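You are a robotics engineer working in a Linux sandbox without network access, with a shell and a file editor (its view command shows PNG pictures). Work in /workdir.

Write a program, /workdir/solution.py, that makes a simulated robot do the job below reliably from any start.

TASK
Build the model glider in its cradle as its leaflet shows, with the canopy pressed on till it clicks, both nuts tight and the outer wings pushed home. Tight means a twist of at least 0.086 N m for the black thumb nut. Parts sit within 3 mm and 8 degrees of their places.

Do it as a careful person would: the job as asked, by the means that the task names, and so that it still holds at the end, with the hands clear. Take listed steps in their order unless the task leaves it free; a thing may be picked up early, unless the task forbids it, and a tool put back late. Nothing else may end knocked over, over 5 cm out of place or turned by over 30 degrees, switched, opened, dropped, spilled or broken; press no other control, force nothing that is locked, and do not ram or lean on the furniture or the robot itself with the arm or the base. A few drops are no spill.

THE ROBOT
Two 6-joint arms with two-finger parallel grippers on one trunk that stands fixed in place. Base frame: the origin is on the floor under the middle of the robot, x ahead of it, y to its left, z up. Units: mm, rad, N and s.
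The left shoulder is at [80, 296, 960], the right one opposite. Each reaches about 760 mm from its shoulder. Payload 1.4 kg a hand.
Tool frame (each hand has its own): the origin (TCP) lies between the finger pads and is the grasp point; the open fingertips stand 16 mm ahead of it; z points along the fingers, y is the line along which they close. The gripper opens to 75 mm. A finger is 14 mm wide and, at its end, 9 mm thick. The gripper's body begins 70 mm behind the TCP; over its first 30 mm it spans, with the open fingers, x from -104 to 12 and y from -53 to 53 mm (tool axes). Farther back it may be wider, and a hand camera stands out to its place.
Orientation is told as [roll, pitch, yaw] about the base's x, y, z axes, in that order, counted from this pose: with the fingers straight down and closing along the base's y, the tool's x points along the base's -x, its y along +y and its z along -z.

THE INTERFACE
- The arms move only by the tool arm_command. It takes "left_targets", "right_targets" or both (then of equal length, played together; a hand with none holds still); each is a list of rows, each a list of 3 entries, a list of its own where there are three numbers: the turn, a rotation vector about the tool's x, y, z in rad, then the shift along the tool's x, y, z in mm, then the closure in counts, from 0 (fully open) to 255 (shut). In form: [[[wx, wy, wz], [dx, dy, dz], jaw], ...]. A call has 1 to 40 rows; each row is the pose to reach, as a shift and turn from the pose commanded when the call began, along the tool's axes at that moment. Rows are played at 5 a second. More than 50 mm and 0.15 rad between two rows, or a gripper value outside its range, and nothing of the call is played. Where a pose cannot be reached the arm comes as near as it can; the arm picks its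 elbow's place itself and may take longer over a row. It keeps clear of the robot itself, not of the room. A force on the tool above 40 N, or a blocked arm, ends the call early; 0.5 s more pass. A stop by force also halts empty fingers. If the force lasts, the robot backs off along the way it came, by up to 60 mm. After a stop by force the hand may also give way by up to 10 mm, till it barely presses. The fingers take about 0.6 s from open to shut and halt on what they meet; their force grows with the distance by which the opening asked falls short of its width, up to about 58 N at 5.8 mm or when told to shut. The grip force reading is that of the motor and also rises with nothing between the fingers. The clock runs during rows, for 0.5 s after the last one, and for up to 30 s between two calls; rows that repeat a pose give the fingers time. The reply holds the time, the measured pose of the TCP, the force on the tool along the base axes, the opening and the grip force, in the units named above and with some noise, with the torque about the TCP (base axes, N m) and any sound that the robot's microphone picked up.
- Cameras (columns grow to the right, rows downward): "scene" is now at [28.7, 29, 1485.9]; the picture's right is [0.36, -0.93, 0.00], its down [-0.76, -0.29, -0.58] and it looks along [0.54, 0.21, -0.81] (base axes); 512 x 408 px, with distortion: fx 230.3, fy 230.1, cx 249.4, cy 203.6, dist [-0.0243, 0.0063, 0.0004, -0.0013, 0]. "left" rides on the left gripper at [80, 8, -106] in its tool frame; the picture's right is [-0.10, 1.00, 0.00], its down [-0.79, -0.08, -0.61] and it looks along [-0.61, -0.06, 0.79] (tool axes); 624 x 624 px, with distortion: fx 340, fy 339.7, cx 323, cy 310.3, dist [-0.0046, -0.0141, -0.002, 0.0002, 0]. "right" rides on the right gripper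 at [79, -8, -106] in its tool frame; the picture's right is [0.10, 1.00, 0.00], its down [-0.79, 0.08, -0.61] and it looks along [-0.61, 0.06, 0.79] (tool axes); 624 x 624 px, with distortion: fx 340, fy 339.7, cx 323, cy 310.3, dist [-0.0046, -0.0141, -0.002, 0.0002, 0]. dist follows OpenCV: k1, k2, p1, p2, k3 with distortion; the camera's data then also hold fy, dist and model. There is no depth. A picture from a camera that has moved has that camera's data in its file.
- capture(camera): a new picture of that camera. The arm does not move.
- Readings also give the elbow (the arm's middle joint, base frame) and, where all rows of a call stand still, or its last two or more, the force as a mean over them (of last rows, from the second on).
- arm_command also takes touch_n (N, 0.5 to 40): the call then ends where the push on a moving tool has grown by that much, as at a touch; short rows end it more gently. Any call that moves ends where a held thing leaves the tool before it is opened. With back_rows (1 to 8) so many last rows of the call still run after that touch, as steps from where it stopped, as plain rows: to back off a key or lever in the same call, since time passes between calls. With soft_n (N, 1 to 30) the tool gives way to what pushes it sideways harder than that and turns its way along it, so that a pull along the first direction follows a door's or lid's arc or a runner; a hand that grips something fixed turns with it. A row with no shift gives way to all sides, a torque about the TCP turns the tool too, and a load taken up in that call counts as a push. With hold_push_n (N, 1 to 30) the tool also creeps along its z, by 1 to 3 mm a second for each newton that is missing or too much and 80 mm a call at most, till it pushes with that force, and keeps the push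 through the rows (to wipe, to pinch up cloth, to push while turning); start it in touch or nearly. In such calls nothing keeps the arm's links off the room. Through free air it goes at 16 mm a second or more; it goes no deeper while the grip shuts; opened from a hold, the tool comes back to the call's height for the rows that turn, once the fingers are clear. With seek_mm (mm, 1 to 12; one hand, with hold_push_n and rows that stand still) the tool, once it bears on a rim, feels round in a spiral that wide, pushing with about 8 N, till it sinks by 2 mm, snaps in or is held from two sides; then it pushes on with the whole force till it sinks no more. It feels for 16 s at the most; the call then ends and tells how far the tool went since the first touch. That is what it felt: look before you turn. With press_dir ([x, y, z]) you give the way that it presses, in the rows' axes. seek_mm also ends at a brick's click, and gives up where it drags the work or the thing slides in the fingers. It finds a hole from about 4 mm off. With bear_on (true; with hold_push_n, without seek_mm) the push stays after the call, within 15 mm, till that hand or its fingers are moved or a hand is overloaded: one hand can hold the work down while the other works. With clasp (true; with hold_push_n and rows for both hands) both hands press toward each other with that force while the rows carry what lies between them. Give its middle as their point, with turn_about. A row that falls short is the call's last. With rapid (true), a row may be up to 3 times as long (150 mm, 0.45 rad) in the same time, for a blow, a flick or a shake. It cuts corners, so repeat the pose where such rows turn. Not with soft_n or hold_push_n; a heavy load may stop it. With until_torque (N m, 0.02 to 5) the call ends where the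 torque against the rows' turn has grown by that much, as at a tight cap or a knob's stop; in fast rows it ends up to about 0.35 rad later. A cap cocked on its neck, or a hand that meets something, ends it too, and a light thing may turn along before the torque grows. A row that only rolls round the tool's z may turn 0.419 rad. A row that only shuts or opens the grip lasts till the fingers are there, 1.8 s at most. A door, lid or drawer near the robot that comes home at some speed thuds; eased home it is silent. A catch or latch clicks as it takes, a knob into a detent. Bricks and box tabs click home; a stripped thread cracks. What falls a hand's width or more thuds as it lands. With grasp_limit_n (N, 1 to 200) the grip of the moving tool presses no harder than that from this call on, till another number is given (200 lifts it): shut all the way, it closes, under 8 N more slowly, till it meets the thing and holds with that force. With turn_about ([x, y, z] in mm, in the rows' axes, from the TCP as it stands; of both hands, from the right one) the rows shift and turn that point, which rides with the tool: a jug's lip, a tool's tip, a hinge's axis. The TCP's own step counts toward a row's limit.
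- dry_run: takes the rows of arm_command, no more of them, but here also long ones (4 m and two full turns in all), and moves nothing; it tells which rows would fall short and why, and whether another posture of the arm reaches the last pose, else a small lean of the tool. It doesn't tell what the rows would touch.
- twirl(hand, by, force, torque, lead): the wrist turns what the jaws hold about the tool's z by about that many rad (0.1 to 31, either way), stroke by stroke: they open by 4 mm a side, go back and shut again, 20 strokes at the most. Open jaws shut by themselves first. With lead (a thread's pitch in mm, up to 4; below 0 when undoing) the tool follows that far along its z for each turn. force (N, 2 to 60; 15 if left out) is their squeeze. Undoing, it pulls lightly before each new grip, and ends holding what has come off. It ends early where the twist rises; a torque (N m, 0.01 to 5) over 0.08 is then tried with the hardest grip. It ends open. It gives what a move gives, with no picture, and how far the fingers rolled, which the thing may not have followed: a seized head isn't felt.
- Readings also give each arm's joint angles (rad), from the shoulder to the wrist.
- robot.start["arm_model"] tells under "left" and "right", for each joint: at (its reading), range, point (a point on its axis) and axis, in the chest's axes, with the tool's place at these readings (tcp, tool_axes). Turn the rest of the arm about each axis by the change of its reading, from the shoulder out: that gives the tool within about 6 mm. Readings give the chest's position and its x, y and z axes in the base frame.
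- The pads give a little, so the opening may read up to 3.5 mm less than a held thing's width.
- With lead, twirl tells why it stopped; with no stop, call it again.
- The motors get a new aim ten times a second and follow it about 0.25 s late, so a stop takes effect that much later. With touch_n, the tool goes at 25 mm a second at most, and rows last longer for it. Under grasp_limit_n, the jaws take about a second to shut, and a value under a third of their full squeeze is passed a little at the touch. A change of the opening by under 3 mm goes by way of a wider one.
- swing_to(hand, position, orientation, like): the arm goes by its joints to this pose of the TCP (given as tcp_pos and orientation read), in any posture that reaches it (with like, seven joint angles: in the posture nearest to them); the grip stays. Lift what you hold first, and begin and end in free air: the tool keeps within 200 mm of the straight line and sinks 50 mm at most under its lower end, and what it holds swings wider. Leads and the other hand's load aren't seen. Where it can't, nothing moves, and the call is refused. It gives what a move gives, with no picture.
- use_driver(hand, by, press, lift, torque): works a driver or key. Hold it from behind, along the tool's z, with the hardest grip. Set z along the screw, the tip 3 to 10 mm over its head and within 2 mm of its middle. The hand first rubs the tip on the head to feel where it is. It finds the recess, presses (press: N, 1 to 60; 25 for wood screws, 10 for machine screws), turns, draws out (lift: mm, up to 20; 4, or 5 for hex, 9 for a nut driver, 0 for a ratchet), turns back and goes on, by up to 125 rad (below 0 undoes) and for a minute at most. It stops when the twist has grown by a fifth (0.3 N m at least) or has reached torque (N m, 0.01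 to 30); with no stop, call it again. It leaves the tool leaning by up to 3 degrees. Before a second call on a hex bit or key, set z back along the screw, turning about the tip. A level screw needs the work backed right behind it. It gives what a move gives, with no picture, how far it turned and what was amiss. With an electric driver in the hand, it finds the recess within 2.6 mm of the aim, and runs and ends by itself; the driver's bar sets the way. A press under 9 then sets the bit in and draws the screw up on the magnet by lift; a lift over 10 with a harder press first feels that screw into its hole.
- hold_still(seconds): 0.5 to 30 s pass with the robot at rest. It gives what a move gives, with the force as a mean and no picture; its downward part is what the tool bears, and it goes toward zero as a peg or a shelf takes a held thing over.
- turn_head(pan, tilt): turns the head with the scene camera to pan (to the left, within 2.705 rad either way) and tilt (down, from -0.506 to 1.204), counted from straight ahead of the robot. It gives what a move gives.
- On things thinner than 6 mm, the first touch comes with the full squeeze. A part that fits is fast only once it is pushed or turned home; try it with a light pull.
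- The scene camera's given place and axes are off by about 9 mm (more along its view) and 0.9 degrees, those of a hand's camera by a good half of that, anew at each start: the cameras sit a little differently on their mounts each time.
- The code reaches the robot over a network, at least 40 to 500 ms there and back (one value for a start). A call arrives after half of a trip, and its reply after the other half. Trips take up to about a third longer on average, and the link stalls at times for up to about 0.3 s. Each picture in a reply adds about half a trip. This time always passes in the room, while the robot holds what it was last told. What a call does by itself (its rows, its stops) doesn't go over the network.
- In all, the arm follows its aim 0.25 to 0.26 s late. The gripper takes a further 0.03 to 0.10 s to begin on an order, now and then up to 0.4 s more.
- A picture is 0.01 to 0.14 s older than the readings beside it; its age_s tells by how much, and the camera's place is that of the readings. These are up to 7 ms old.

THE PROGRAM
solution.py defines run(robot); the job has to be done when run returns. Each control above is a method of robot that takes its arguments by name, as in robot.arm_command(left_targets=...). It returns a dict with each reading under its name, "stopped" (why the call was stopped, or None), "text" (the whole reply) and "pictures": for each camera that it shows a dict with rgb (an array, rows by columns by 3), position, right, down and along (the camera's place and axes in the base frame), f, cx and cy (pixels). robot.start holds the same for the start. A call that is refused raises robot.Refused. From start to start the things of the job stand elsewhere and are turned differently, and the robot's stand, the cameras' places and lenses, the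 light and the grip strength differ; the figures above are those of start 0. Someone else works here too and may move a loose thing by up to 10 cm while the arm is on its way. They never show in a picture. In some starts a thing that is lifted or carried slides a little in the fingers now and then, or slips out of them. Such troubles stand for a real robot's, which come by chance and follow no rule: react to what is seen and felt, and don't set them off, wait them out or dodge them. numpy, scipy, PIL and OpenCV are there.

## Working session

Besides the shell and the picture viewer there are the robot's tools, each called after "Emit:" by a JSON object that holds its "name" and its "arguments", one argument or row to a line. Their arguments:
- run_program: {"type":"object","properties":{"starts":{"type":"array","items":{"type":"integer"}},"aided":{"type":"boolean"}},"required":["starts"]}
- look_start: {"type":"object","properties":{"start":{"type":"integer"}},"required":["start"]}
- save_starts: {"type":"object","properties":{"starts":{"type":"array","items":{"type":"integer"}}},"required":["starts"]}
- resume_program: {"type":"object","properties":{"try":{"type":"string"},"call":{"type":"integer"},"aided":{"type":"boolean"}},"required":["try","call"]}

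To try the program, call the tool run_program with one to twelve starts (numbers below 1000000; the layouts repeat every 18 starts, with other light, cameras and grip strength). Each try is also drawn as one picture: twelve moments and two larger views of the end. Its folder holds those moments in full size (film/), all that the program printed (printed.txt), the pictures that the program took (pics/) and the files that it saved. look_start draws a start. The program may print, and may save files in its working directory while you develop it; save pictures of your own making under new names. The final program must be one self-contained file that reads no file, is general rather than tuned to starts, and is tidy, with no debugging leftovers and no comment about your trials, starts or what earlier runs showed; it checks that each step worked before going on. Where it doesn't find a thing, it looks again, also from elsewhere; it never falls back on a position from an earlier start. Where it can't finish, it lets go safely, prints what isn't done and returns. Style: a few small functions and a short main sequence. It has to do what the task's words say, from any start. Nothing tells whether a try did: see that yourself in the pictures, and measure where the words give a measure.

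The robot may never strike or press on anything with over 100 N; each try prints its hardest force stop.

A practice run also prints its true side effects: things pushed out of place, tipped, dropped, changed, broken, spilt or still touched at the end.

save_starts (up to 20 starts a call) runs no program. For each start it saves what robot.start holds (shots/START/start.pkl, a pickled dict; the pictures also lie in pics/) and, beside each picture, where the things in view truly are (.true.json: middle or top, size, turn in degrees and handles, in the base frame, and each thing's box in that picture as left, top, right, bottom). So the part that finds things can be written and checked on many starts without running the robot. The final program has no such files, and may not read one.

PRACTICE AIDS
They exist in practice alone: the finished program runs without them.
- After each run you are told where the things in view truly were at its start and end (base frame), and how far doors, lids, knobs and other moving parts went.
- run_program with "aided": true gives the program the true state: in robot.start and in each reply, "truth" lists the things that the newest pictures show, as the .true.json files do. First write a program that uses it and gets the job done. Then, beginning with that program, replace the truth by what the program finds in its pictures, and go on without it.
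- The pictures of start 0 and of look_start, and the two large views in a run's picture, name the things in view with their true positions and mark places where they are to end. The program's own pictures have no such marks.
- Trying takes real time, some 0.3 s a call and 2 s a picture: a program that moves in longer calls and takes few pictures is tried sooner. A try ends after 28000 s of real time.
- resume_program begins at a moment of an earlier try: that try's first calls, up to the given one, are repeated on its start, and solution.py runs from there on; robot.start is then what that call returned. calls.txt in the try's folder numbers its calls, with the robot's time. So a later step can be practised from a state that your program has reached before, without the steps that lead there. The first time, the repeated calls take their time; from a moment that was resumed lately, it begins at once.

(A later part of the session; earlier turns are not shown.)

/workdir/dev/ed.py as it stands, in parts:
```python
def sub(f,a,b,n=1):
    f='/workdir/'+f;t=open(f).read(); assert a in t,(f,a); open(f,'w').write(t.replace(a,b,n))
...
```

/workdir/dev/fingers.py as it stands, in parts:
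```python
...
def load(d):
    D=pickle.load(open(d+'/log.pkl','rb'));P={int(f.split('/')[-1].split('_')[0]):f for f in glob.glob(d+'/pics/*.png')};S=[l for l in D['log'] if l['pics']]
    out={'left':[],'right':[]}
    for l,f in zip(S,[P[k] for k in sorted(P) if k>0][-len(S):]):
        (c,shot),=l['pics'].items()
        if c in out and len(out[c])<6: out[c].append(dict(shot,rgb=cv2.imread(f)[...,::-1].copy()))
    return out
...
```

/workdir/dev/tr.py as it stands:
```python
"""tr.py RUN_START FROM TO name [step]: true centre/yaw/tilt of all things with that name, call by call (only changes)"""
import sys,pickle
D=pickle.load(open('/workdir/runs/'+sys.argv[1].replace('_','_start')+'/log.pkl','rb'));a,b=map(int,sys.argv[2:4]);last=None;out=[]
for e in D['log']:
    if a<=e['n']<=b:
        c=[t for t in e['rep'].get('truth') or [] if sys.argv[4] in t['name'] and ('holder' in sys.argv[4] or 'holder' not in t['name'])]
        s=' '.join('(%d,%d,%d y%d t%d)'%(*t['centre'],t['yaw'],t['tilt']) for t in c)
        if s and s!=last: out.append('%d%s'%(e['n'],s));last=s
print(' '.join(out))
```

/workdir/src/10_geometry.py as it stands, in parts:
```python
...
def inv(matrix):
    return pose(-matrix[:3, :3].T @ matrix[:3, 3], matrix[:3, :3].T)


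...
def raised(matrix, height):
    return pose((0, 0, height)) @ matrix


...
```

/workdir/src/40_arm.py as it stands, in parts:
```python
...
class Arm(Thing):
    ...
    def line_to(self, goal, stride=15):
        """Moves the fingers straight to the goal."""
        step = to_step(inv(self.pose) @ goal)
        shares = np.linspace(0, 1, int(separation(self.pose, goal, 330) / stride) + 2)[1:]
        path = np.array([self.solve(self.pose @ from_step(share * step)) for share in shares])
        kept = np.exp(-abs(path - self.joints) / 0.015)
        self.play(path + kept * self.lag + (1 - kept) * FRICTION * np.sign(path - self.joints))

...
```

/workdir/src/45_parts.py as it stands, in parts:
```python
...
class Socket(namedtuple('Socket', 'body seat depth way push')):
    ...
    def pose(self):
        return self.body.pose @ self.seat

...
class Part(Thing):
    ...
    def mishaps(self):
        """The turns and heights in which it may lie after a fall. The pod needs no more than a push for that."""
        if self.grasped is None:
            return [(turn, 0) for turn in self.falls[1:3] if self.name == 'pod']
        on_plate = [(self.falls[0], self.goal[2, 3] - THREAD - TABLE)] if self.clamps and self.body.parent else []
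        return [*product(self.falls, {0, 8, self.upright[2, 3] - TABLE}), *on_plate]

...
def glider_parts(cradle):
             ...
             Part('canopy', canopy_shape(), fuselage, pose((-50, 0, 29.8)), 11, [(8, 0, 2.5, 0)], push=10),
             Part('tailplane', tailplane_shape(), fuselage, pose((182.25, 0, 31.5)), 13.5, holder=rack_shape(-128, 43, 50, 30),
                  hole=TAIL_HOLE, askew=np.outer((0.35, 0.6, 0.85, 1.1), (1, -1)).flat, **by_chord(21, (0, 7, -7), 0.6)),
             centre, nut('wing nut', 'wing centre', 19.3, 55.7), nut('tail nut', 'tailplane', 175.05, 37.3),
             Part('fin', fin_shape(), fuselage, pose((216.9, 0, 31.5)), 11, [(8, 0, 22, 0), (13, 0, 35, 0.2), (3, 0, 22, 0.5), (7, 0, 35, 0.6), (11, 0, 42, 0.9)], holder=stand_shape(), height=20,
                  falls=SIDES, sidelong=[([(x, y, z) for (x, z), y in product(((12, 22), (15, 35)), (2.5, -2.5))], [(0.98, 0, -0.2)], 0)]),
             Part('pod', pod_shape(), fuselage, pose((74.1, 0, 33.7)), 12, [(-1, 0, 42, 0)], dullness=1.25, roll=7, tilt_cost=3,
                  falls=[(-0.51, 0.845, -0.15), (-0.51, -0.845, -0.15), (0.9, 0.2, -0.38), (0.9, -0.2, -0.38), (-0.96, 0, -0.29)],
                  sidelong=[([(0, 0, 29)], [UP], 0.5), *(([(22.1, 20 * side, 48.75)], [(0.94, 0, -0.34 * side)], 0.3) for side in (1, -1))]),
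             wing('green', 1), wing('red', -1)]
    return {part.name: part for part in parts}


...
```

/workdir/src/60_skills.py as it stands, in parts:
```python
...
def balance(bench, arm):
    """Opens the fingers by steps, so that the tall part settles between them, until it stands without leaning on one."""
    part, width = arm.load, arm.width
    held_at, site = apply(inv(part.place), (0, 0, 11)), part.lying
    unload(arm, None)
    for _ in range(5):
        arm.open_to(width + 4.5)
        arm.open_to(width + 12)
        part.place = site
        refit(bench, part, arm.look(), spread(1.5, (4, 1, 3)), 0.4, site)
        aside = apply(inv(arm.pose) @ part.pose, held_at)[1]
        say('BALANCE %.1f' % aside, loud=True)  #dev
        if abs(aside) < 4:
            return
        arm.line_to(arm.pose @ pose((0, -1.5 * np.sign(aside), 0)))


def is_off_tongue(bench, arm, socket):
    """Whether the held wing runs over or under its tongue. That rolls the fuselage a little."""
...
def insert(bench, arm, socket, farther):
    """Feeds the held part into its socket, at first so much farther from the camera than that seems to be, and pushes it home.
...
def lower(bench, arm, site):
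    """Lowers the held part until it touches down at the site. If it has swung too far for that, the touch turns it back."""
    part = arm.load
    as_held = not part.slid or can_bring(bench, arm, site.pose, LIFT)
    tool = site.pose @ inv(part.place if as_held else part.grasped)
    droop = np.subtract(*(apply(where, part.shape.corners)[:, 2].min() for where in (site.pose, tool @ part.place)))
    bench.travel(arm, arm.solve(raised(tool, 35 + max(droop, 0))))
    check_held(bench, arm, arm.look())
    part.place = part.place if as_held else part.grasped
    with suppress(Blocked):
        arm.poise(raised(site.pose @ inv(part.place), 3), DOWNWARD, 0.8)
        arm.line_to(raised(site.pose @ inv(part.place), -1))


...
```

```bash
cd /workdir; export OMP_NUM_THREADS=1; sed -n '/^7[89] /,/^190 /p' runs/033_start178/notes.txt | cut -c1-170 | head -120
```

```text
79 FIT pod q0.13 at [418.8 270.8 740.3] [0.0 0.0 -45.6] moved [5.8 5.6 0.3] [0.0 -0.0 -0.6]
79 FIT pod q0.88 at [435.6 277.9 746.0] [61.6 -53.7 -16.3] moved [0.0 0.0 0.0] [0.0 0.0 0.0]
79 TROUBLE pod the pod lies elsewhere !!
79 STOPOVER pod left 2.0 [409.2 265.2 740.0 0.0 0.0 0.0] !!
81 FIT pod q0.72 at [432.7 279.3 750.5] [62.9 -53.8 -15.9] moved [-2.7 1.1 2.5] [0.9 -0.6 0.7]
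83 poise l z808.1 err [0.5 -1.1 -0.7] rot [0.1 0.3 -0.0] lag [0.7 0.6 -0.2] F [0 0 1] T [0.01 0.04 -0.04] dj [3 1 5 -15 -1 -4] w31.6
84 FIT pod q0.72 at [433.9 278.3 750.6] [60.9 -54.0 -15.5] moved [1.1 -0.6 3.3] [-1.0 -0.4 -0.5]
86 poise l z794.8 err [0.3 -1.0 0.9] rot [0.1 -0.2 0.3] lag [1.4 0.4 -1.7] F [-0 0 0] T [0.00 0.01 0.02] dj [7 8 0 -16 -9 -12] w27.6
87 poise l z795.4 err [0.5 -0.8 1.4] rot [0.1 -0.3 -0.1] lag [0.7 1.0 -3.0] F [-0 1 -0] T [-0.01 -0.03 0.02] dj [9 12 -1 -12 -10 -8] w27.6
88 poise l z792.7 err [-0.7 1.2 -1.3] rot [-0.3 0.2 -0.1] lag [1.2 -0.5 -1.4] F [-1 -0 1] T [0.02 0.04 0.04] dj [0 10 -7 -1 -0 -1] w27.6
89 poise l z791.7 err [-0.3 0.5 -2.3] rot [-0.3 0.3 -0.0] lag [1.0 -0.5 0.5] F [-0 0 1] T [0.01 0.00 -0.03] dj [-2 2 -6 5 5 -1] w27.6
90 shut 1.8 l z792.5 err [1.1 0.2 -1.5] rot [-0.3 0.1 -0.0] lag [-0.4 -0.2 -0.4] F [-2 0 3] T [0.00 0.15 0.03] dj [-3 3 -3 6 5 1] w0.0
91 lift l z800.7 err [-1.3 -0.5 0.2] rot [0.2 0.3 -0.2] lag [2.3 -0.4 2.5] F [0 0 -1] T [-0.08 -0.04 -0.02] dj [-0 -4 -2 -4 4 2] w0.0
92 lift l z822.9 err [0.4 -0.3 0.4] rot [0.1 -0.1 0.0] lag [1.3 0.4 2.9] F [0 -1 -2] T [0.01 0.00 -0.02] dj [2 -8 -4 6 1 0] w0.0
93 FIT pod q0.73 at [436.2 278.3 782.5] [60.6 -55.8 -15.5] moved [0.2 0.0 0.5] [-0.3 -1.2 -0.9]
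95 FIT pod q0.86 at [409.5 266.5 772.5] [0.1 -0.8 -1.7] moved [0.2 0.9 -1.5] [-0.0 -2.2 -0.8]
96 poise l z799.2 err [0.2 -0.9 -1.2] rot [0.1 -0.1 -0.6] lag [-1.4 0.7 -2.4] F [0 -0 -1] T [0.01 0.00 0.00] dj [5 4 7 -5 -4 4] w0.0
97 poise l z799.2 err [-1.1 0.2 -1.2] rot [0.0 0.3 0.0] lag [-0.4 0.1 -1.5] F [-0 0 0] T [0.05 0.02 0.00] dj [3 2 5 -6 -5 3] w0.0
98 poise l z798.6 err [-1.0 0.2 -1.8] rot [0.1 0.2 0.1] lag [0.1 -0.0 -0.0] F [-0 0 0] T [0.00 -0.02 0.00] dj [2 1 1 -0 -6 1] w0.0
99 poise l z799.6 err [-1.4 0.3 -0.8] rot [-0.0 0.5 0.1] lag [1.1 -0.3 0.3] F [-1 -0 1] T [-0.01 -0.02 0.00] dj [1 -2 3 -6 -7 1] w0.0
100 poise l z800.7 err [-0.1 0.3 0.3] rot [-0.0 0.0 0.2] lag [0.6 -0.6 -0.3] F [2 0 -1] T [0.03 0.04 -0.03] dj [-0 1 1 -4 -5 -1] w0.0
105 FIT pod q0.02 at [410.6 264.1 739.9] [-0.2 0.1 1.5] moved [0.4 0.3 -0.1] [-0.2 0.1 1.4]
105 BALANCE 0.1 !!
106 open l z798.4  lag [-0.2 0.7 -0.1] F [1 1 -0] T [0.03 -0.01 -0.02] dj [2 -1 2 -1 -1 1] w22.9
107 lift l z804.6 err [-1.2 0.3 -1.3] rot [-0.1 0.4 0.1] lag [2.0 0.4 3.4] F [-1 -1 -0] T [0.01 0.02 -0.01] dj [0 -7 -4 3 -1 2] w22.9
108 lift l z827.3 err [-0.2 0.6 1.1] rot [-0.1 0.2 -0.1] lag [1.9 -0.9 3.0] F [0 0 -1] T [0.02 -0.01 -0.02] dj [-2 -10 1 -4 -3 5] w22.9
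110 FIT pod q0.04 at [409.1 264.1 740.2] [-0.0 -0.0 -0.3] moved [-1.1 0.1 0.2] [-0.0 -0.0 -0.4]
112 FIT pod q0.11 at [410.2 263.9 740.0] [-0.0 -0.0 1.7] moved [-0.1 0.0 -0.0] [-0.0 -0.0 1.7]
114 FIT pod q0.06 at [411.7 263.7 740.1] [-0.0 0.0 0.7] moved [1.4 -0.2 0.1] [-0.0 0.0 0.7]
114 FIT pod q0.83 at [449.2 264.0 747.0] [67.7 -45.0 -4.1] moved [0.0 0.0 0.0] [0.0 0.0 0.0]
114 TROUBLE pod the pod lies elsewhere !!
114 STOPOVER pod left 2.2 [409.2 265.2 740.0 0.0 0.0 0.0] !!
116 FIT pod q0.80 at [448.4 265.8 747.1] [68.2 -45.2 -3.0] moved [-0.5 1.6 -0.6] [0.0 -0.8 0.8]
118 poise l z805.5 err [1.1 -0.6 -1.5] rot [-0.4 0.1 -0.0] lag [0.4 0.3 -0.2] F [-1 0 1] T [0.00 0.03 0.02] dj [-1 5 -2 -1 7 1] w31.7
119 FIT pod q0.79 at [448.7 267.3 748.3] [68.3 -45.1 -2.8] moved [0.4 1.4 0.6] [0.1 -0.8 0.3]
121 poise l z793.1 err [0.8 0.2 1.2] rot [-0.1 -0.0 -0.1] lag [0.7 -0.4 -3.1] F [-1 -0 1] T [0.01 0.01 0.02] dj [0 12 -5 -6 1 2] w28.6
122 poise l z792.7 err [0.8 -0.2 0.9] rot [0.0 -0.2 -0.1] lag [-0.1 0.0 -3.7] F [-3 2 3] T [-0.13 0.09 -0.06] dj [0 13 -5 -3 -1 3] w28.5
123 poise l z792.7 err [0.7 -0.5 0.9] rot [0.1 -0.1 -0.0] lag [-0.8 0.7 -4.4] F [-2 0 3] T [-0.14 0.11 -0.01] dj [1 13 -1 -6 -2 3] w28.5
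124 poise l z792.7 err [0.4 -0.6 0.9] rot [-0.0 -0.1 0.0] lag [-1.2 1.3 -5.1] F [-1 1 3] T [-0.17 0.14 -0.04] dj [2 14 2 -9 -3 2] w28.5
125 shut 1.8 l z793.0 err [1.0 -0.6 1.1] rot [-0.0 -0.3 0.1] lag [-1.8 1.3 -5.4] F [1 0 0] T [0.01 -0.01 0.02] dj [1 14 2 -6 -5 1] w0.2
126 lift l z800.5 err [-1.8 1.8 -0.5] rot [0.4 0.6 0.1] lag [0.8 -1.3 0.8] F [2 -2 -2] T [-0.03 0.03 -0.03] dj [0 -6 2 -6 -5 0] w0.2
127 lift l z822.8 err [-2.1 0.2 -0.2] rot [0.3 0.4 0.0] lag [2.2 -1.0 2.3] F [-0 1 -2] T [0.01 -0.05 -0.02] dj [3 -9 -2 -4 -7 -4] w0.2
128 FIT pod q0.64 at [449.2 266.8 778.3] [67.3 -46.4 -3.4] moved [1.1 -1.7 -0.3] [-1.0 -0.9 -1.4]
128 FIT pod q0.67 at [448.6 266.5 779.6] [67.4 -46.7 -3.5] moved [0.5 -2.0 0.9] [-0.8 -1.1 -1.6]
130 FIT pod q0.87 at [405.2 266.3 774.7] [1.0 -1.0 -1.3] moved [1.7 0.2 1.4] [-0.4 -2.0 -0.0]
131 poise l z796.8 err [-2.5 0.0 -1.7] rot [0.2 0.2 -0.4] lag [0.7 -0.3 -2.1] F [-1 0 0] T [0.02 -0.02 -0.04] dj [1 9 -6 -1 -6 4] w0.2
132 poise l z798.2 err [0.6 -0.4 -0.3] rot [0.1 0.0 -0.1] lag [-0.8 0.1 -2.3] F [1 0 -1] T [0.02 0.05 -0.06] dj [3 6 2 -4 -5 3] w0.2
137 FIT pod q0.19 at [407.3 265.5 739.8] [-2.0 -0.6 1.0] moved [-2.2 1.7 -0.2] [-2.0 -0.6 1.0]
137 BALANCE 1.0 !!
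138 open l z794.5  lag [0.8 0.5 -0.2] F [-1 -0 0] T [-0.04 -0.02 0.03] dj [2 -0 0 -3 -1 -0] w23.0
139 lift l z802.5 err [0.7 -0.0 0.6] rot [-0.0 0.0 -0.1] lag [0.1 0.4 1.3] F [0 -1 -0] T [0.03 -0.04 -0.01] dj [2 -5 3 -1 -2 1] w23.0
140 lift l z822.8 err [0.1 -0.1 0.5] rot [-0.0 0.1 -0.0] lag [1.2 0.3 3.2] F [-2 -0 -1] T [-0.01 -0.06 -0.03] dj [2 -8 -1 1 -3 2] w23.0
142 FIT pod q0.15 at [407.9 265.7 740.1] [0.0 0.0 0.4] moved [-1.3 0.8 0.1] [0.0 0.0 0.4]
144 FIT pod q0.02 at [409.2 264.3 740.0] [0.0 0.0 0.4] moved [0.0 -0.6 0.0] [0.0 0.0 0.4]
144 FIT pod q0.85 at [429.3 251.4 746.8] [61.2 -54.2 -17.0] moved [0.0 0.0 0.0] [0.0 0.0 0.0]
144 TROUBLE pod the pod lies elsewhere !!
144 STOPOVER pod left 1.7 [410.3 262.6 740.0 0.0 0.0 0.8] !!
146 FIT pod q0.86 at [428.0 251.4 747.6] [61.3 -54.4 -15.7] moved [-1.0 -0.3 0.1] [-0.6 -0.8 0.8]
148 poise l z807.8 err [-0.2 -0.5 -0.8] rot [0.1 0.2 0.0] lag [1.7 -0.2 -0.1] F [-0 1 0] T [0.00 0.01 -0.02] dj [3 4 -1 -9 -0 -3] w31.5
149 FIT pod q0.89 at [428.4 251.3 749.3] [61.6 -54.2 -16.0] moved [0.4 -0.1 1.7] [-0.2 -0.6 0.0]
151 poise l z794.2 err [-1.1 -1.2 0.2] rot [-0.2 0.1 -0.1] lag [2.7 0.5 -1.3] F [0 0 1] T [0.00 0.04 0.00] dj [5 12 -7 -8 2 -5] w28.5
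152 poise l z794.2 err [0.8 -1.1 0.2] rot [-0.3 -0.2 -0.1] lag [1.3 1.4 -1.6] F [-1 1 2] T [-0.01 0.01 0.00] dj [5 11 -5 -2 3 -5] w28.5
153 poise l z792.7 err [-0.2 0.3 -1.2] rot [0.2 -0.1 -0.0] lag [1.6 0.9 -0.3] F [-2 1 2] T [0.00 0.03 0.03] dj [6 4 -7 5 -1 -4] w28.5
154 poise l z793.6 err [-0.4 0.8 -0.4] rot [0.2 -0.1 -0.0] lag [1.7 0.3 -0.4] F [-0 1 1] T [0.02 0.03 0.04] dj [5 4 -9 8 -4 -3] w28.5
155 shut 1.8 l z795.8 err [4.7 -1.7 1.8] rot [-0.1 -1.1 -0.0] lag [-3.4 2.9 -2.9] F [-0 -1 0] T [0.00 -0.01 0.05] dj [5 1 1 20 -8 1] w0.1
156 lift l z802.0 err [-1.6 0.6 -1.9] rot [0.1 0.8 0.1] lag [1.6 -0.1 2.7] F [-1 -1 -1] T [0.02 -0.04 -0.01] dj [3 -10 3 -7 -1 -2] w0.1
157 lift l z825.7 err [-0.0 -0.8 -0.1] rot [-0.2 0.1 -0.1] lag [0.9 1.3 2.5] F [0 -0 0] T [-0.05 -0.01 -0.01] dj [3 -7 -2 7 4 -2] w0.1
158 FIT pod q0.69 at [436.3 248.6 781.8] [60.9 -57.5 -16.6] moved [2.6 0.5 -0.2] [-0.0 -2.3 -2.1]
158 FIT pod q0.82 at [436.1 250.4 787.4] [62.9 -59.9 -16.1] moved [2.2 2.2 3.9] [1.5 -5.0 -2.2]
160 FIT pod q0.84 at [406.4 263.6 771.1] [1.2 -1.0 43.3] moved [-0.2 1.2 -2.8] [3.5 -2.5 -0.5]
161 poise l z797.8 err [-1.7 -1.0 -0.9] rot [0.2 0.0 -0.0] lag [-0.4 0.3 -2.3] F [0 -0 0] T [0.00 0.00 0.02] dj [3 12 -6 5 -4 -3] w0.1
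162 poise l z797.8 err [-1.5 -0.9 -1.0] rot [0.1 0.4 -0.0] lag [0.4 0.9 -1.6] F [0 0 1] T [-0.01 0.06 -0.02] dj [5 11 -5 1 -7 -5] w0.1
163 poise l z798.4 err [-0.3 -0.4 -0.3] rot [-0.0 -0.0 -0.0] lag [-0.0 0.9 -1.7] F [-1 0 -0] T [0.01 -0.01 -0.02] dj [5 11 -6 4 -6 -4] w0.1
168 FIT pod q0.22 at [411.5 261.3 740.9] [2.7 1.2 46.2] moved [1.6 -0.7 0.9] [2.0 2.1 1.2]
168 BALANCE 1.7 !!
169 open l z797.7  lag [-0.2 0.7 -0.4] F [-1 -0 -0] T [-0.01 0.00 -0.01] dj [1 -0 1 -1 2 -2] w23.0
170 lift l z804.5 err [-1.2 -1.9 -0.5] rot [0.1 -0.0 0.0] lag [2.1 3.2 2.4] F [-0 0 -1] T [0.00 -0.03 -0.01] dj [7 1 -16 22 -1 -12] w23.0
171 lift l z825.4 err [-1.5 0.2 0.3] rot [0.1 0.3 0.0] lag [3.2 1.7 3.2] F [0 -2 -0] T [-0.01 0.00 -0.01] dj [3 -5 -7 -1 -5 -2] w23.0
173 FIT pod q0.15 at [410.3 260.7 741.6] [-0.0 -0.0 44.7] moved [-0.5 -0.4 1.6] [-0.0 -0.0 -0.2]
175 FIT pod q0.05 at [412.7 263.6 740.1] [-0.0 0.0 47.1] moved [1.8 2.6 0.1] [-0.0 0.0 2.2]
175 FIT pod q0.85 at [464.5 269.4 748.1] [32.9 -67.9 44.4] moved [0.0 0.0 0.0] [0.0 0.0 0.0]
175 TROUBLE pod the pod lies elsewhere !!
175 STOPOVER pod left 2.1 [409.2 265.2 740.0 0.0 0.0 0.0] !!
177 FIT pod q0.83 at [468.6 272.1 749.3] [34.0 -67.9 44.5] moved [4.4 2.3 0.9] [0.7 0.2 0.6]
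179 poise l z801.7 err [-1.0 -0.2 0.2] rot [0.0 0.1 0.0] lag [-0.8 2.4 -3.6] F [0 -1 1] T [0.00 0.01 0.03] dj [5 10 5 -10 -5 -7] w31.2
180 FIT pod q0.77 at [468.3 273.6 749.7] [34.8 -67.6 44.7] moved [-0.0 1.2 1.2] [1.0 0.5 0.6]
182 poise l z791.8 err [-2.8 0.0 0.5] rot [0.3 0.2 -0.1] lag [1.3 1.8 -3.6] F [-1 -1 -0] T [0.01 -0.02 -0.02] dj [9 13 -2 -13 -7 -7] w28.7
183 poise l z790.6 err [-0.4 -0.4 -0.6] rot [0.2 0.3 -0.2] lag [0.7 2.4 -2.9] F [-1 0 1] T [-0.02 0.01 0.01] dj [9 8 2 -14 -7 -4] w28.7
184 poise l z790.6 err [-0.1 0.2 -0.7] rot [-0.2 0.1 0.3] lag [0.5 2.2 -2.5] F [0 0 1] T [0.01 0.04 -0.04] dj [7 8 6 -20 -5 -12] w28.7
185 shut 1.8 l z790.8 err [0.4 0.0 -0.5] rot [-0.1 0.0 0.3] lag [-0.0 2.4 -2.7] F [-1 1 0] T [0.01 -0.02 -0.02] dj [7 6 8 -20 -7 -11] w0.3
186 lift l z798.4 err [-2.0 1.8 -0.4] rot [0.4 0.8 -0.1] lag [0.8 1.2 0.7] F [0 -0 -2] T [-0.04 -0.02 -0.01] dj [5 -4 5 -10 -3 -8] w0.3
187 lift l z822.5 err [-0.8 0.9 1.7] rot [0.2 0.4 -0.1] lag [0.7 0.6 0.1] F [1 -0 -0] T [0.00 -0.02 0.00] dj [2 1 0 -5 1 -2] w0.3
188 FIT pod q0.05 at [467.5 275.8 780.8] [35.5 -67.6 44.3] moved [0.1 0.8 -0.2] [0.5 -0.1 0.3]
188 FIT pod q0.11 at [465.0 284.2 782.1] [43.0 -68.9 44.6] moved [-0.7 7.0 -1.1] [6.2 0.2 4.5]
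188 FIT pod q0.13 at [456.1 286.0 780.3] [49.6 -61.1 47.5] moved [-1.9 0.5 0.6] [1.2 0.3 -0.2]
188 FIT pod q0.21 at [480.1 260.2 793.9] [21.1 -83.2 36.6] moved [3.6 -2.6 4.8] [5.1 -8.2 -2.3]
188 FIT pod q0.10 at [447.8 289.9 778.7] [58.8 -52.6 51.6] moved [0.5 -3.3 0.3] [-2.7 -0.1 -1.8]
188 FIT pod q0.21 at [474.1 257.2 780.9] [14.0 -68.0 42.0] moved [-0.4 3.8 -4.5] [-2.1 9.8 8.7]
188 FIT pod q0.09 at [433.7 292.0 779.9] [69.9 -41.3 52.8] moved [0.5 -7.8 0.2] [-6.8 1.0 -5.0]
188 FIT pod q0.23 at [477.4 227.6 801.3] [-15.4 -80.7 29.4] moved [-1.6 -5.7 3.7] [-4.6 1.0 -2.7]
188 FIT pod q0.13 at [465.5 278.8 769.7] [34.5 -68.7 42.1] moved [-2.9 4.3 -1.7] [1.1 -0.4 -2.0]
188 FIT pod q0.10 at [459.6 283.7 768.6] [45.0 -61.9 47.7] moved [1.5 -1.5 -0.2] [-1.9 -1.4 -2.7]
188 FIT pod q0.11 at [469.3 276.8 768.0] [31.1 -69.1 41.7] moved [-2.9 11.6 -6.2] [4.5 5.2 7.4]
188 FIT pod q0.09 at [443.2 291.6 766.9] [58.0 -51.0 50.7] moved [-1.5 -2.6 -1.3] [-3.9 1.4 -2.4]
188 FIT pod q0.15 at [481.3 249.0 780.2] [8.4 -78.5 35.3] moved [1.2 0.3 -0.2] [0.7 0.0 1.2]
188 FIT pod q0.06 at [431.2 299.4 774.3] [74.8 -45.8 55.3] moved [2.9 -2.6 0.7] [-0.8 -2.2 -2.9]
188 FIT pod q0.13 at [480.3 222.2 793.2] [-17.2 -80.6 30.0] moved [-1.2 -6.8 4.5] [-6.2 0.6 -3.3]
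188 FIT pod q0.24 at [469.5 263.7 759.2] [29.1 -64.0 46.2] moved [1.7 -9.3 0.9] [-6.4 0.9 -1.3]
188 FIT pod q0.08 at [457.7 285.1 761.0] [47.3 -62.5 48.4] moved [1.5 -1.6 1.3] [-0.1 -1.8 -1.0]
188 FIT pod q0.22 at [470.8 258.9 758.8] [20.2 -66.2 41.8] moved [-4.2 -1.4 -2.7] [-4.1 5.6 1.2]
188 FIT pod q0.10 at [441.3 284.0 756.2] [53.7 -48.6 50.4] moved [-1.3 -10.5 -0.3] [-8.3 2.3 -4.0]
188 FIT pod q0.17 at [479.2 253.1 768.1] [12.7 -77.2 35.2] moved [-1.9 5.1 -2.4] [3.3 2.1 3.6]
188 FIT pod q0.05 at [420.9 303.7 765.5] [78.6 -42.3 55.9] moved [-1.1 0.3 0.2] [0.3 0.5 0.8]
188 FIT pod q0.09 at [479.0 215.9 784.4] [-18.9 -78.8 29.8] moved [-4.7 -8.4 5.2] [-7.4 1.9 -4.8]
188 TROUBLE pod the pod does not sit in the fingers as it should !!
188 STOPPED the pod does not sit in the fingers as it should !!
189 lift l z829.4 err [-1.0 -0.4 -0.9] rot [0.1 0.1 -0.0] lag [1.5 0.5 3.2] F [0 -0 -2] T [-0.03 -0.05 -0.01] dj [4 -9 -2 3 0 -2] w0.3
190 lift l z852.6 err [0.6 -0.3 0.3] rot [0.1 0.1 0.1] lag [0.7 0.8 2.8] F [-0 -0 -1] T [-0.05 -0.05 0.00] dj [4 -11 2 -0 -2 -4] w0.3
```

```bash
cd /workdir; export OMP_NUM_THREADS=1; for a in "178 95 108" "178 130 140" "178 160 171" "177 90 104" "177 118 131" "177 170 184" "180 130 146" "180 160 172" "180 188 200" "174 90 102" "175 133 145" "176 104 115" "182 110 122"; do set -- $a; echo "$a: $(python3 dev/tr.py 033_$1 $2 $3 pod)"; done; python3 - <<'E'
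import pickle
D=pickle.load(open('/workdir/runs/033_start178/log.pkl','rb'))
for e in D['log']:
    if 99<=e['n']<=106: print(e['n'], {k:v for k,v in e.items() if k not in('rep',)}.keys(), e['rep'].get('left_width'), [t for t in e['rep'].get('truth') or [] if t['name'].endswith('pod')][:1])
E
```

```text
178 95 108: 95(402,263,804 y-92 t2) 96(403,262,772 y-91 t2) 97(402,262,773 y-91 t2) 98(402,262,771 y-90 t2) 99(401,262,773 y-90 t2) 100(403,262,774 y-90 t2) 101(404,262,771 y-90 t2) 103(412,245,758 y-53 t76) 104(423,236,754 y-49 t82)
178 130 140: 130(396,264,806 y-92 t2) 131(397,263,773 y-92 t2) 132(401,263,774 y-91 t2) 133(400,263,770 y-91 t2) 134(399,263,770 y-91 t2) 135(396,243,762 y-51 t67) 136(397,228,754 y-64 t82)
178 160 171: 160(398,265,799 y-47 t3) 161(400,263,769 y-46 t3) 163(401,264,770 y-46 t2) 164(402,263,769 y-46 t2) 166(402,262,769 y-46 t3) 167(437,244,759 y-38 t73)
177 90 104: 90(406,168,783 y29 t83) 91(390,160,800 y-50 t5) 93(392,160,770 y-49 t4) 94(392,162,774 y-48 t4) 95(392,161,769 y-49 t4) 97(396,151,755 y7 t80) 98(400,152,754 y10 t82)
177 118 131: 118(399,154,758 y11 t84) 119(401,153,784 y10 t84) 121(390,161,802 y-48 t2) 122(391,161,802 y-48 t2) 123(395,160,771 y-46 t1) 124(396,160,769 y-46 t0) 125(397,160,769 y-46 t0)
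177 170 184: 170(385,157,785 y-24 t83) 171(398,165,805 y-92 t3) 173(396,163,771 y-92 t2) 174(397,163,772 y-91 t2) 175(396,162,769 y-91 t2) 177(396,162,769 y-91 t1) 178(409,111,754 y-73 t81) 179(412,100,754 y-75 t82) 180(412,100,754 y-76 t82)
180 130 146: 130(481,352,782 y-91 t80) 131(474,351,804 y-89 t2) 133(475,351,773 y-91 t0) 134(474,351,773 y-91 t0) 135(475,351,774 y-91 t0) 136(474,351,769 y-91 t1) 138(474,351,769 y-91 t0) 142(474,364,766 y-91 t27) 143(477,393,754 y-122 t82)
180 160 172: 160(474,393,784 y-122 t81) 161(473,351,805 y-90 t1) 163(475,350,772 y-90 t1) 164(474,351,769 y-90 t0) 165(474,351,769 y-90 t1) 166(474,351,769 y-90 t0) 170(474,355,769 y-90 t7) 171(487,401,754 y-115 t82)
180 188 200: 188(474,351,804 y-90 t1) 189(475,350,771 y-90 t1) 190(475,351,771 y-90 t0) 191(474,351,773 y-90 t0) 192(475,351,773 y-90 t0) 193(475,351,769 y-90 t1) 195(475,351,769 y-90 t0)
174 90 102: 90(318,93,802 y-91 t2) 92(319,93,770 y-90 t1) 93(321,92,770 y-90 t1) 94(322,92,773 y-90 t0) 95(321,92,769 y-90 t0)
175 133 145: 133(422,297,770 y-1 t2) 134(421,297,770 y0 t2) 135(422,298,771 y0 t2) 136(423,299,771 y0 t2) 137(423,299,770 y0 t2) 138(425,299,769 y0 t1) 140(425,299,769 y0 t0)
176 104 115: 104(414,230,774 y0 t0) 106(414,229,772 y0 t1) 107(413,229,773 y0 t1) 108(416,231,770 y0 t1) 109(415,230,769 y0 t0)
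182 110 122: 110(396,268,784 y-137 t81) 112(397,271,804 y-134 t1) 113(397,270,804 y-134 t1) 114(398,269,772 y-134 t1) 115(398,269,774 y-134 t1) 116(397,269,769 y-134 t1) 118(397,268,769 y-134 t0)
99 dict_keys(['n', 'name', 'kw', 'pics']) 0.0 [{'name': 'grey motor pod', 'centre': [401.0, 262.0, 773.0], 'size': [60.0, 51.0, 58.0], 'yaw': -90.0, 'tilt': 2, 'foot_top_z': [743.0, 804.0]}]
100 dict_keys(['n', 'name', 'kw', 'pics']) 0.0 [{'name': 'grey motor pod', 'centre': [403.0, 262.0, 774.0], 'size': [60.0, 51.0, 58.0], 'yaw': -90.0, 'tilt': 2, 'foot_top_z': [743.0, 804.0]}]
101 dict_keys(['n', 'name', 'kw', 'pics']) 0.0 [{'name': 'grey motor pod', 'centre': [404.0, 262.0, 771.0], 'size': [60.0, 51.0, 58.0], 'yaw': -90.0, 'tilt': 2, 'foot_top_z': [741.0, 801.0]}]
102 dict_keys(['n', 'name', 'kw', 'pics']) 0.0 [{'name': 'grey motor pod', 'centre': [404.0, 262.0, 771.0], 'size': [60.0, 51.0, 58.0], 'yaw': -90.0, 'tilt': 2, 'foot_top_z': [741.0, 801.0]}]
103 dict_keys(['n', 'name', 'kw', 'pics']) 4.1 [{'name': 'grey motor pod', 'centre': [412.0, 245.0, 758.0], 'size': [60.0, 51.0, 58.0], 'yaw': -53.0, 'tilt': 76, 'foot_top_z': [715.0, 801.0]}]
104 dict_keys(['n', 'name', 'kw', 'pics']) 12.0 [{'name': 'grey motor pod', 'centre': [423.0, 236.0, 754.0], 'size': [60.0, 51.0, 58.0], 'yaw': -49.0, 'tilt': 82, 'foot_top_z': [711.0, 796.0]}]
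105 dict_keys(['n', 'name', 'kw', 'pics']) None [{'name': 'grey motor pod', 'centre': [423.0, 236.0, 754.0], 'size': [60.0, 51.0, 58.0], 'yaw': -49.0, 'tilt': 82, 'foot_top_z': [711.0, 796.0]}]
106 dict_keys(['n', 'name', 'kw', 'pics']) 22.9 [{'name': 'grey motor pod', 'centre': [423.0, 236.0, 754.0], 'size': [60.0, 51.0, 58.0], 'yaw': -49.0, 'tilt': 82, 'foot_top_z': [711.0, 796.0]}]
```

```bash
cd /workdir; export OMP_NUM_THREADS=1; python3 - <<'E'
import sys; sys.path.insert(0,'dev')
from ed import *
sub('45_parts',"for turn in self.falls[1:3] if","for turn in self.falls[1:5] if")
sub('45_parts',"(22.1, 20 * side, 48.75)","(22.1, 23 * side, 48.75)")
sub('60_skills',"arm.line_to(raised(site.pose @ inv(part.place), -1))","arm.line_to(raised(site.pose @ inv(part.place), -1 - 1.5 * arm.pinching))")
sub('60_skills',"""        if abs(aside) < 4:
            return
        arm.line_to(arm.pose @ pose((0, -1.5 * np.sign(aside), 0)))
""","""        if abs(aside) < 4:
            break
        arm.line_to(arm.pose @ pose((0, -1.5 * np.sign(aside), 0)))
    if arm.pinching:
        arm.line_to(arm.pose @ pose((0, 0, -12)), 6)
""")
E
cat dev/ed.py; diff -r src old/src_033; cat dev/mock2.py | head -60; cat dev/p1.py | head -40
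```

```text
def sub(f,a,b,n=1):
    f='/workdir/'+f;t=open(f).read(); assert a in t,(f,a); open(f,'w').write(t.replace(a,b,n))
def fn(f,name,new):
    """replace a top-level function, or a method if the new text is indented"""
    import re
    f='/workdir/'+f;t=open(f).read();ind='    ' if new.startswith('    ') else ''
    m=re.search(r'^%sdef %s\(.*?(?=\n+%s\S|\n+\S|\Z)'%(ind,name,ind),t,re.S|re.M);assert m,name
    open(f,'w').write(t[:m.start()]+new.rstrip('\n')+t[m.end():]+('' if t[m.end():] else '\n'))
"""mock2.py "layouts": with forced drops, runs the main sequence on a contact-free, picture-free mock robot"""
import sys,time,pickle,types,traceback; sys.path.insert(0,'/workdir/dev')
import p1,numpy as np
from scipy.spatial.transform import Rotation as R
L=p1.L;L.fmt=lambda v,n=1:'['+' '.join('%.*f'%(n,x) for x in v)+']'
OUT=[]
def say(*a,loud=False):
    if a[0] in('PINNED','TROUBLE','SKIP','STOPOVER','WRENCH','POKE','PRESS') : OUT.append(' '.join(map(str,a[:5 if a[0]=='STOPOVER' else 9])))
    if a[0]=='PLAN' and float(a[3])>6: OUT.append(' '.join(map(str,a[1:])))
    if a[0]=='stroke': OUT.append('st %s%s'%a[1:3])
L.say=say;L.fit=lambda *a,**k:1.0;L.STATE=1
def look(s):
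    s.picture=copy.copy(PIC);s.picture.camera=s.pose@s.mount;return s.picture
import copy;PIC=L.Picture(pickle.load(open("/workdir/shots/0/start.pkl","rb"))["pictures"]["left"],np.eye(4));PIC.cover=lambda t:None;PIC.free[400:]=0;L.Arm.look=look

L.insert=lambda b,arm,s,f:(setattr(arm,'clicked',True),arm.stir(s.tool(arm,s.depth),np.eye(3)[:2]*5),arm.line_to(s.tool(arm,0)),True)[3];L.FRICTION*=0
_take=L.grasp
def take(b,p,a,g): b.robot.w=g.width-1;_take(b,p,a,g);b.robot.w=16.5
L.grasp=take
class Fake:
    def __init__(s,B): s.B=B;s.cmd={a.name:a.shoulder@L.forward(a.joints) for a in B.arms};s.w=16.5;s.rows=s.calls=s.turn=0
    def arm_command(s,rapid=False,until_torque=None,**k):
        (key,rows),=k.items();h=key.split('_')[0];arm=s.B.arms[h=='right'];T0=prev=s.cmd[h];s.calls+=1;s.rows+=len(rows);stop=None
        for w,d,j in rows:
            T=T0@L.from_step(np.r_[d,w]);st=L.to_step(L.inv(prev)@T);f=3 if rapid else 1
            assert np.linalg.norm(st[:3])<50*f and np.linalg.norm(st[3:])<.15*f,'row too long'
            if L.leeway(L.inverse(L.inv(arm.shoulder)@T))<0: OUT.append('LIMIT')
            prev=T
            if until_torque:
                s.turn+=1
                if s.turn%60>56: stop='torque grew';break
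        s.cmd[h]=T
        return {'text':'','stopped':stop,h+'_tcp_pos':T[:3,3],h+'_orientation':R.from_matrix(T[:3,:3]@L.DOWN).as_euler('xyz'),h+'_width':s.w if 75*(1-j/255)<s.w-1.5 else 75*(1-j/255),h+'_wrist_force':[0]*3,h+'_ft_torque':[0]*3}
L.Arm.clicked=property(lambda s:True,lambda s,v:None);L.Arm.renew_aim=lambda s:None;Fake.Refused=KeyError;L.print=lambda *a:OUT.append(' '.join(a))
def ck(b,p):
    p.n=getattr(p,'n',0)+1
    if p.n==2: p.place=p.seat@L.raised(L.swivel(0.1),5)
    if p.n==3: p.place=p.seat
L.check_askew=ck
_B=L.Bench;rng=np.random.default_rng(5);_in=L.put_in;TODO=[]
def put_in(b,arm,sock):
    p=arm.load
    if p.name in TODO and sock.body is p.body:
        TODO.remove(p.name);arm.jaw=0;arm.play([arm.aim]);arm.lose_load();raise L.Trouble('forced drop')
    _in(b,arm,sock)
L.put_in=put_in
def survey(B,w):
    if len(w)>1: return
    p=w[0];c=p.last_seen[-1]
    for _ in range(300):
        turn=p.falls[rng.integers(len(p.falls))]
        p.rest=L.pose((0,0,740))@p.standing(turn);p.place=L.pose((*(c[:2]+rng.uniform(-1,1,2)*(40+_/2)),0),L.rz(rng.uniform(-.5,.5) if p.shape.radius>40 and p.name!='pod' else rng.uniform(-3.14,3.14)))@p.rest
        if L.gaps([(p.shape,p.place)],B.obstacles(p),5)[1:].min()>3: break
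    p.seen_from=p.middle+(-100,0,300)
L.top_colour=lambda *a:1
for s in eval(sys.argv[1]):
    L.Bench=_B;B=p1.bench(s);B.robot=F=Fake(B);OUT.clear();t0=time.time();L.Bench=lambda r:B
    for a in B.arms: a.robot=F
    B.find_cradle=lambda:0;B.calibrate=lambda a:0;B.survey=lambda w:survey(B,w);TODO[:]=[['pod','battery'],['pod','weight','red wing'],['pod','canopy','tail nut'],['tailplane','wing nut'],['wing centre','green wing'],['fin']][s%6]
    try: L.run(F)
import sys,time,pickle; sys.path.insert(0,'/workdir/dev')
import lib,truth,numpy as np,types
L=lib.load(99);CR=pickle.load(open('/workdir/dev/cr.pkl','rb'))
MAP={'fuselage':'fuselage','battery':'battery','weight':'weight','canopy':'canopy','tailplane':'tailplane','wing centre':'centre','wing nut':'nut','tail nut':'nut2','fin':'fin','pod':'pod','green wing':'green','red wing':'red'}
def bench(s):
    B=L.Bench(types.SimpleNamespace(start=pickle.load(open(f'/workdir/shots/{s}/start.pkl','rb'))));T=truth.layout(s)
    c=CR[s][:2,3];B.cradle.place=B.cradle.anchor=L.pose([round((c[0]-6)/50)*50+4,round((c[1]+65)/50)*50-65,740]);B.fixtures=L.fixtures(B.cradle)
    for k,v in MAP.items():
        p=B.parts[k];p.place=T[v].copy();p.place[2,3]=p.rest[2,3]
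        if p.holder: p.holder.place=p.place
    B.stand_place=B.parts['fin'].holder.pose
    return B
def desc(P,part):
    if not P: return 'NONE'
    T=P.goal@P.grip.tool;G=P.grip.tool;lean=np.arcsin(abs(G[2,1]))
    return '%s%.1f t%.0f'%(P.arm.name[0],P.cost,np.degrees(np.arcsin(-G[2,0]/np.cos(lean))))+(' @%.0f l%.0f'%(L.apply(G,[0,0,11])[1],np.degrees(lean))+' y%.0f'%np.degrees(L.heading(P.goal)) if part.name in('tailplane','wing centre') else '')
if __name__=='__main__':
  for s in eval(sys.argv[1]):
    B=bench(s);o=[];t0=time.time()
    for k,p in B.parts.items():
        P=L.plan_stopover(B,p,False)
        if P: o.append('*%s>(%d,%d,%d) %s'%(k[:6],*P.goal[:2,3],np.degrees(L.heading(P.goal)),desc(P,p)));p.place=P.goal
    t1=time.time()
    for k,p in B.parts.items():
        P=L.best_plan(B.arms,p,p.pose,p.goal@p.seatings,p.entry,B.obstacles(p))
        if not P or P.cost>3.2 or k in('tailplane','wing centre'): o.append(k[:6]+':'+desc(P,p))
        if k=='tailplane' and P and P.goal[2,3]>p.goal[2,3]+1:
            p.put(P.goal,p.body);a,t=L.plan_twist(B,p);o[-1]+=' tw%s t%.0f y%.0f'%(a.name[0],np.degrees(np.arcsin(-t[2,0])),np.degrees(L.heading(t[:3,:3]@L.DOWN)))
        p.put(p.goal,p.body)
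    print(s,'%.0f+%.0fs'%(t1-t0,time.time()-t1),' | '.join(o),flush=True)
def state(run,tag):
    """a bench as a dev run saved it"""
    st=pickle.load(open('/workdir/runs/%s/state_%s.pkl'%(run.replace('_','_start'),tag),'rb'));B=bench(0)
    every={t.name:t for t in [B.cradle,*B.arms,*B.parts.values(),*[p.holder for p in B.parts.values() if p.holder]]}
    for a in B.arms: vars(a).update(st['arms'][a.name])
    for p in B.parts.values(): p.forget()
    for n,(place,parent) in st['things'].items(): every[n].place=every[n].anchor=place;every[n].parent=every.get(parent)
    B.fixtures=L.fixtures(B.cradle);return BTraceback (most recent call last):
  File "<stdin>", line 3, in <module>
  File "/workdir/dev/ed.py", line 2, in sub
    f='/workdir/'+f;t=open(f).read(); assert a in t,(f,a); open(f,'w').write(t.replace(a,b,n))
                      ~~~~^^^
FileNotFoundError: [Errno 2] No such file or directory: '/workdir/45_parts'
```

```bash
cd /workdir; export OMP_NUM_THREADS=1; python3 - <<'E'
import sys; sys.path.insert(0,'dev')
from ed import *
sub('src/45_parts.py',"for turn in self.falls[1:3] if","for turn in self.falls[1:5] if")
sub('src/45_parts.py',"(22.1, 20 * side, 48.75)","(22.1, 23 * side, 48.75)")
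sub('src/60_skills.py',"arm.line_to(raised(site.pose @ inv(part.place), -1))","arm.line_to(raised(site.pose @ inv(part.place), -1 - 1.5 * arm.pinching))")
sub('src/60_skills.py',"""        if abs(aside) < 4:
            return
        arm.line_to(arm.pose @ pose((0, -1.5 * np.sign(aside), 0)))
""","""        if abs(aside) < 4:
            break
        arm.line_to(arm.pose @ pose((0, -1.5 * np.sign(aside), 0)))
    if arm.pinching:
        arm.line_to(arm.pose @ pose((0, 0, -12)), 6)
""")
E
cat dev/fallen.py; (timeout 200 python3 dev/fallen.py pod 10 3 > /tmp/f3.txt 2>&1 &  timeout 200 python3 dev/fallen.py pod 10 1 > /tmp/f1.txt 2>&1; wait); tail -12 /tmp/f3.txt /tmp/f1.txt | cut -c1-200
```

```text
"""fallen.py name N: plans for a part fallen near its place, in the bench as it stands when the part is due"""
import sys; sys.path.insert(0,'/workdir/dev')
import p1,numpy as np,time
L=p1.L;name=sys.argv[1];rng=np.random.default_rng(1);out=[]
def d(P,start):
    if not P: return 'NONE'
    a,b=start@P.grip.tool,P.goal@P.grip.tool
    return '%s%.1f[%.0f>%.0f%s]'%(P.arm.name[0],P.cost,np.degrees(np.arccos(-a[2,2])),np.degrees(np.arccos(-b[2,2])),'' if P.grip.sidelong else 'n')
for k in range(int(sys.argv[2])):
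    B=p1.bench(k%18);p=B.parts[name];c=p.middle;t0=time.time()
    for q in B.parts.values():
        if q is p: break
        q.put(q.goal,q.body)
    for _ in range(200):
        turn=p.falls[1+rng.integers(min(2,len(p.falls)-1))] if len(sys.argv)<4 else p.falls[int(sys.argv[3])]
        big=name=='fuselage'
        p.rest=p.place=L.pose((*(c[:2]+rng.uniform(-1,1,2)*(30 if big else 80)),740+14*big),L.rz(rng.uniform(-.4,.4) if big else rng.uniform(-3.14,3.14)))@p.standing(turn)
        if L.gaps([(p.shape,p.place)],[o for o in B.obstacles(p) if not big or o is not p.holder],5)[1:].min()>3: break
    P=L.best_plan(B.arms,p,p.lying,p.goal@p.seatings,p.entry,B.obstacles(p));s=d(P,p.lying)
    if not P or P.cost>L.AWKWARD:
        Q=L.plan_stopover(B,p,False);s+=' SO '+d(Q,p.lying)
        if Q: s+='z%.0f '%(Q.goal[2,3]-740)+d(L.best_plan(B.arms,p,Q.goal,p.goal@p.seatings,p.entry,B.obstacles(p)),Q.goal)
    out.append('%d(%d) %s %.0fs'%(k%18,p.middle[0],s,time.time()-t0))
print(name,' | '.join(out))
tail: option used in invalid context -- 1
```

```bash
cd /workdir; cat /tmp/f3.txt /tmp/f1.txt | cut -c1-1200
```

```text
pod 0(453) NONE SO l3.2[22>22]z8 l5.5[14>60n] 22s | 1(420) l3.3[25>45n] 0s | 2(607) NONE SO l4.4[59>60]z0 l2.7[40>40n] 1s | 3(455) l4.9[14>60n] 0s | 4(392) l3.3[29>40n] 0s | 5(495) NONE SO l2.2[46>24]z0 l1.3[15>15n] 1s | 6(384) NONE SO l5.6[23>23]z8 l3.5[21>50n] 4s | 7(300) r3.1[29>40n] 0s | 8(608) NONE SO l2.8[22>22]z8 l3.6[21>50n] 1s | 9(501) NONE SO l3.9[25>45n]z0 l1.6[25>25n] 4s
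pod 0(453) NONE SO l1.7[32>32]z8 NONE 4s | 1(548) NONE SO l2.4[65>37]z0 l1.4[20>20n] 1s | 2(559) NONE SO l2.6[65>37]z0 l2.7[40>40n] 1s | 3(435) NONE SO l2.1[47>47]z8 NONE 2s | 4(392) NONE SO l3.8[24>24]z8 NONE 13s | 5(445) NONE SO l4.0[16>16]z8 NONE 6s | 6(432) NONE SO l2.5[50>55]z0 l1.3[15>15n] 3s | 7(337) NONE SO l3.0[33>33]z8 NONE 3s | 8(717) NONE SO l5.5[40>40]z8 NONE 3s | 9(458) NONE SO l2.3[65>37]z0 l1.5[25>25n] 1s
```

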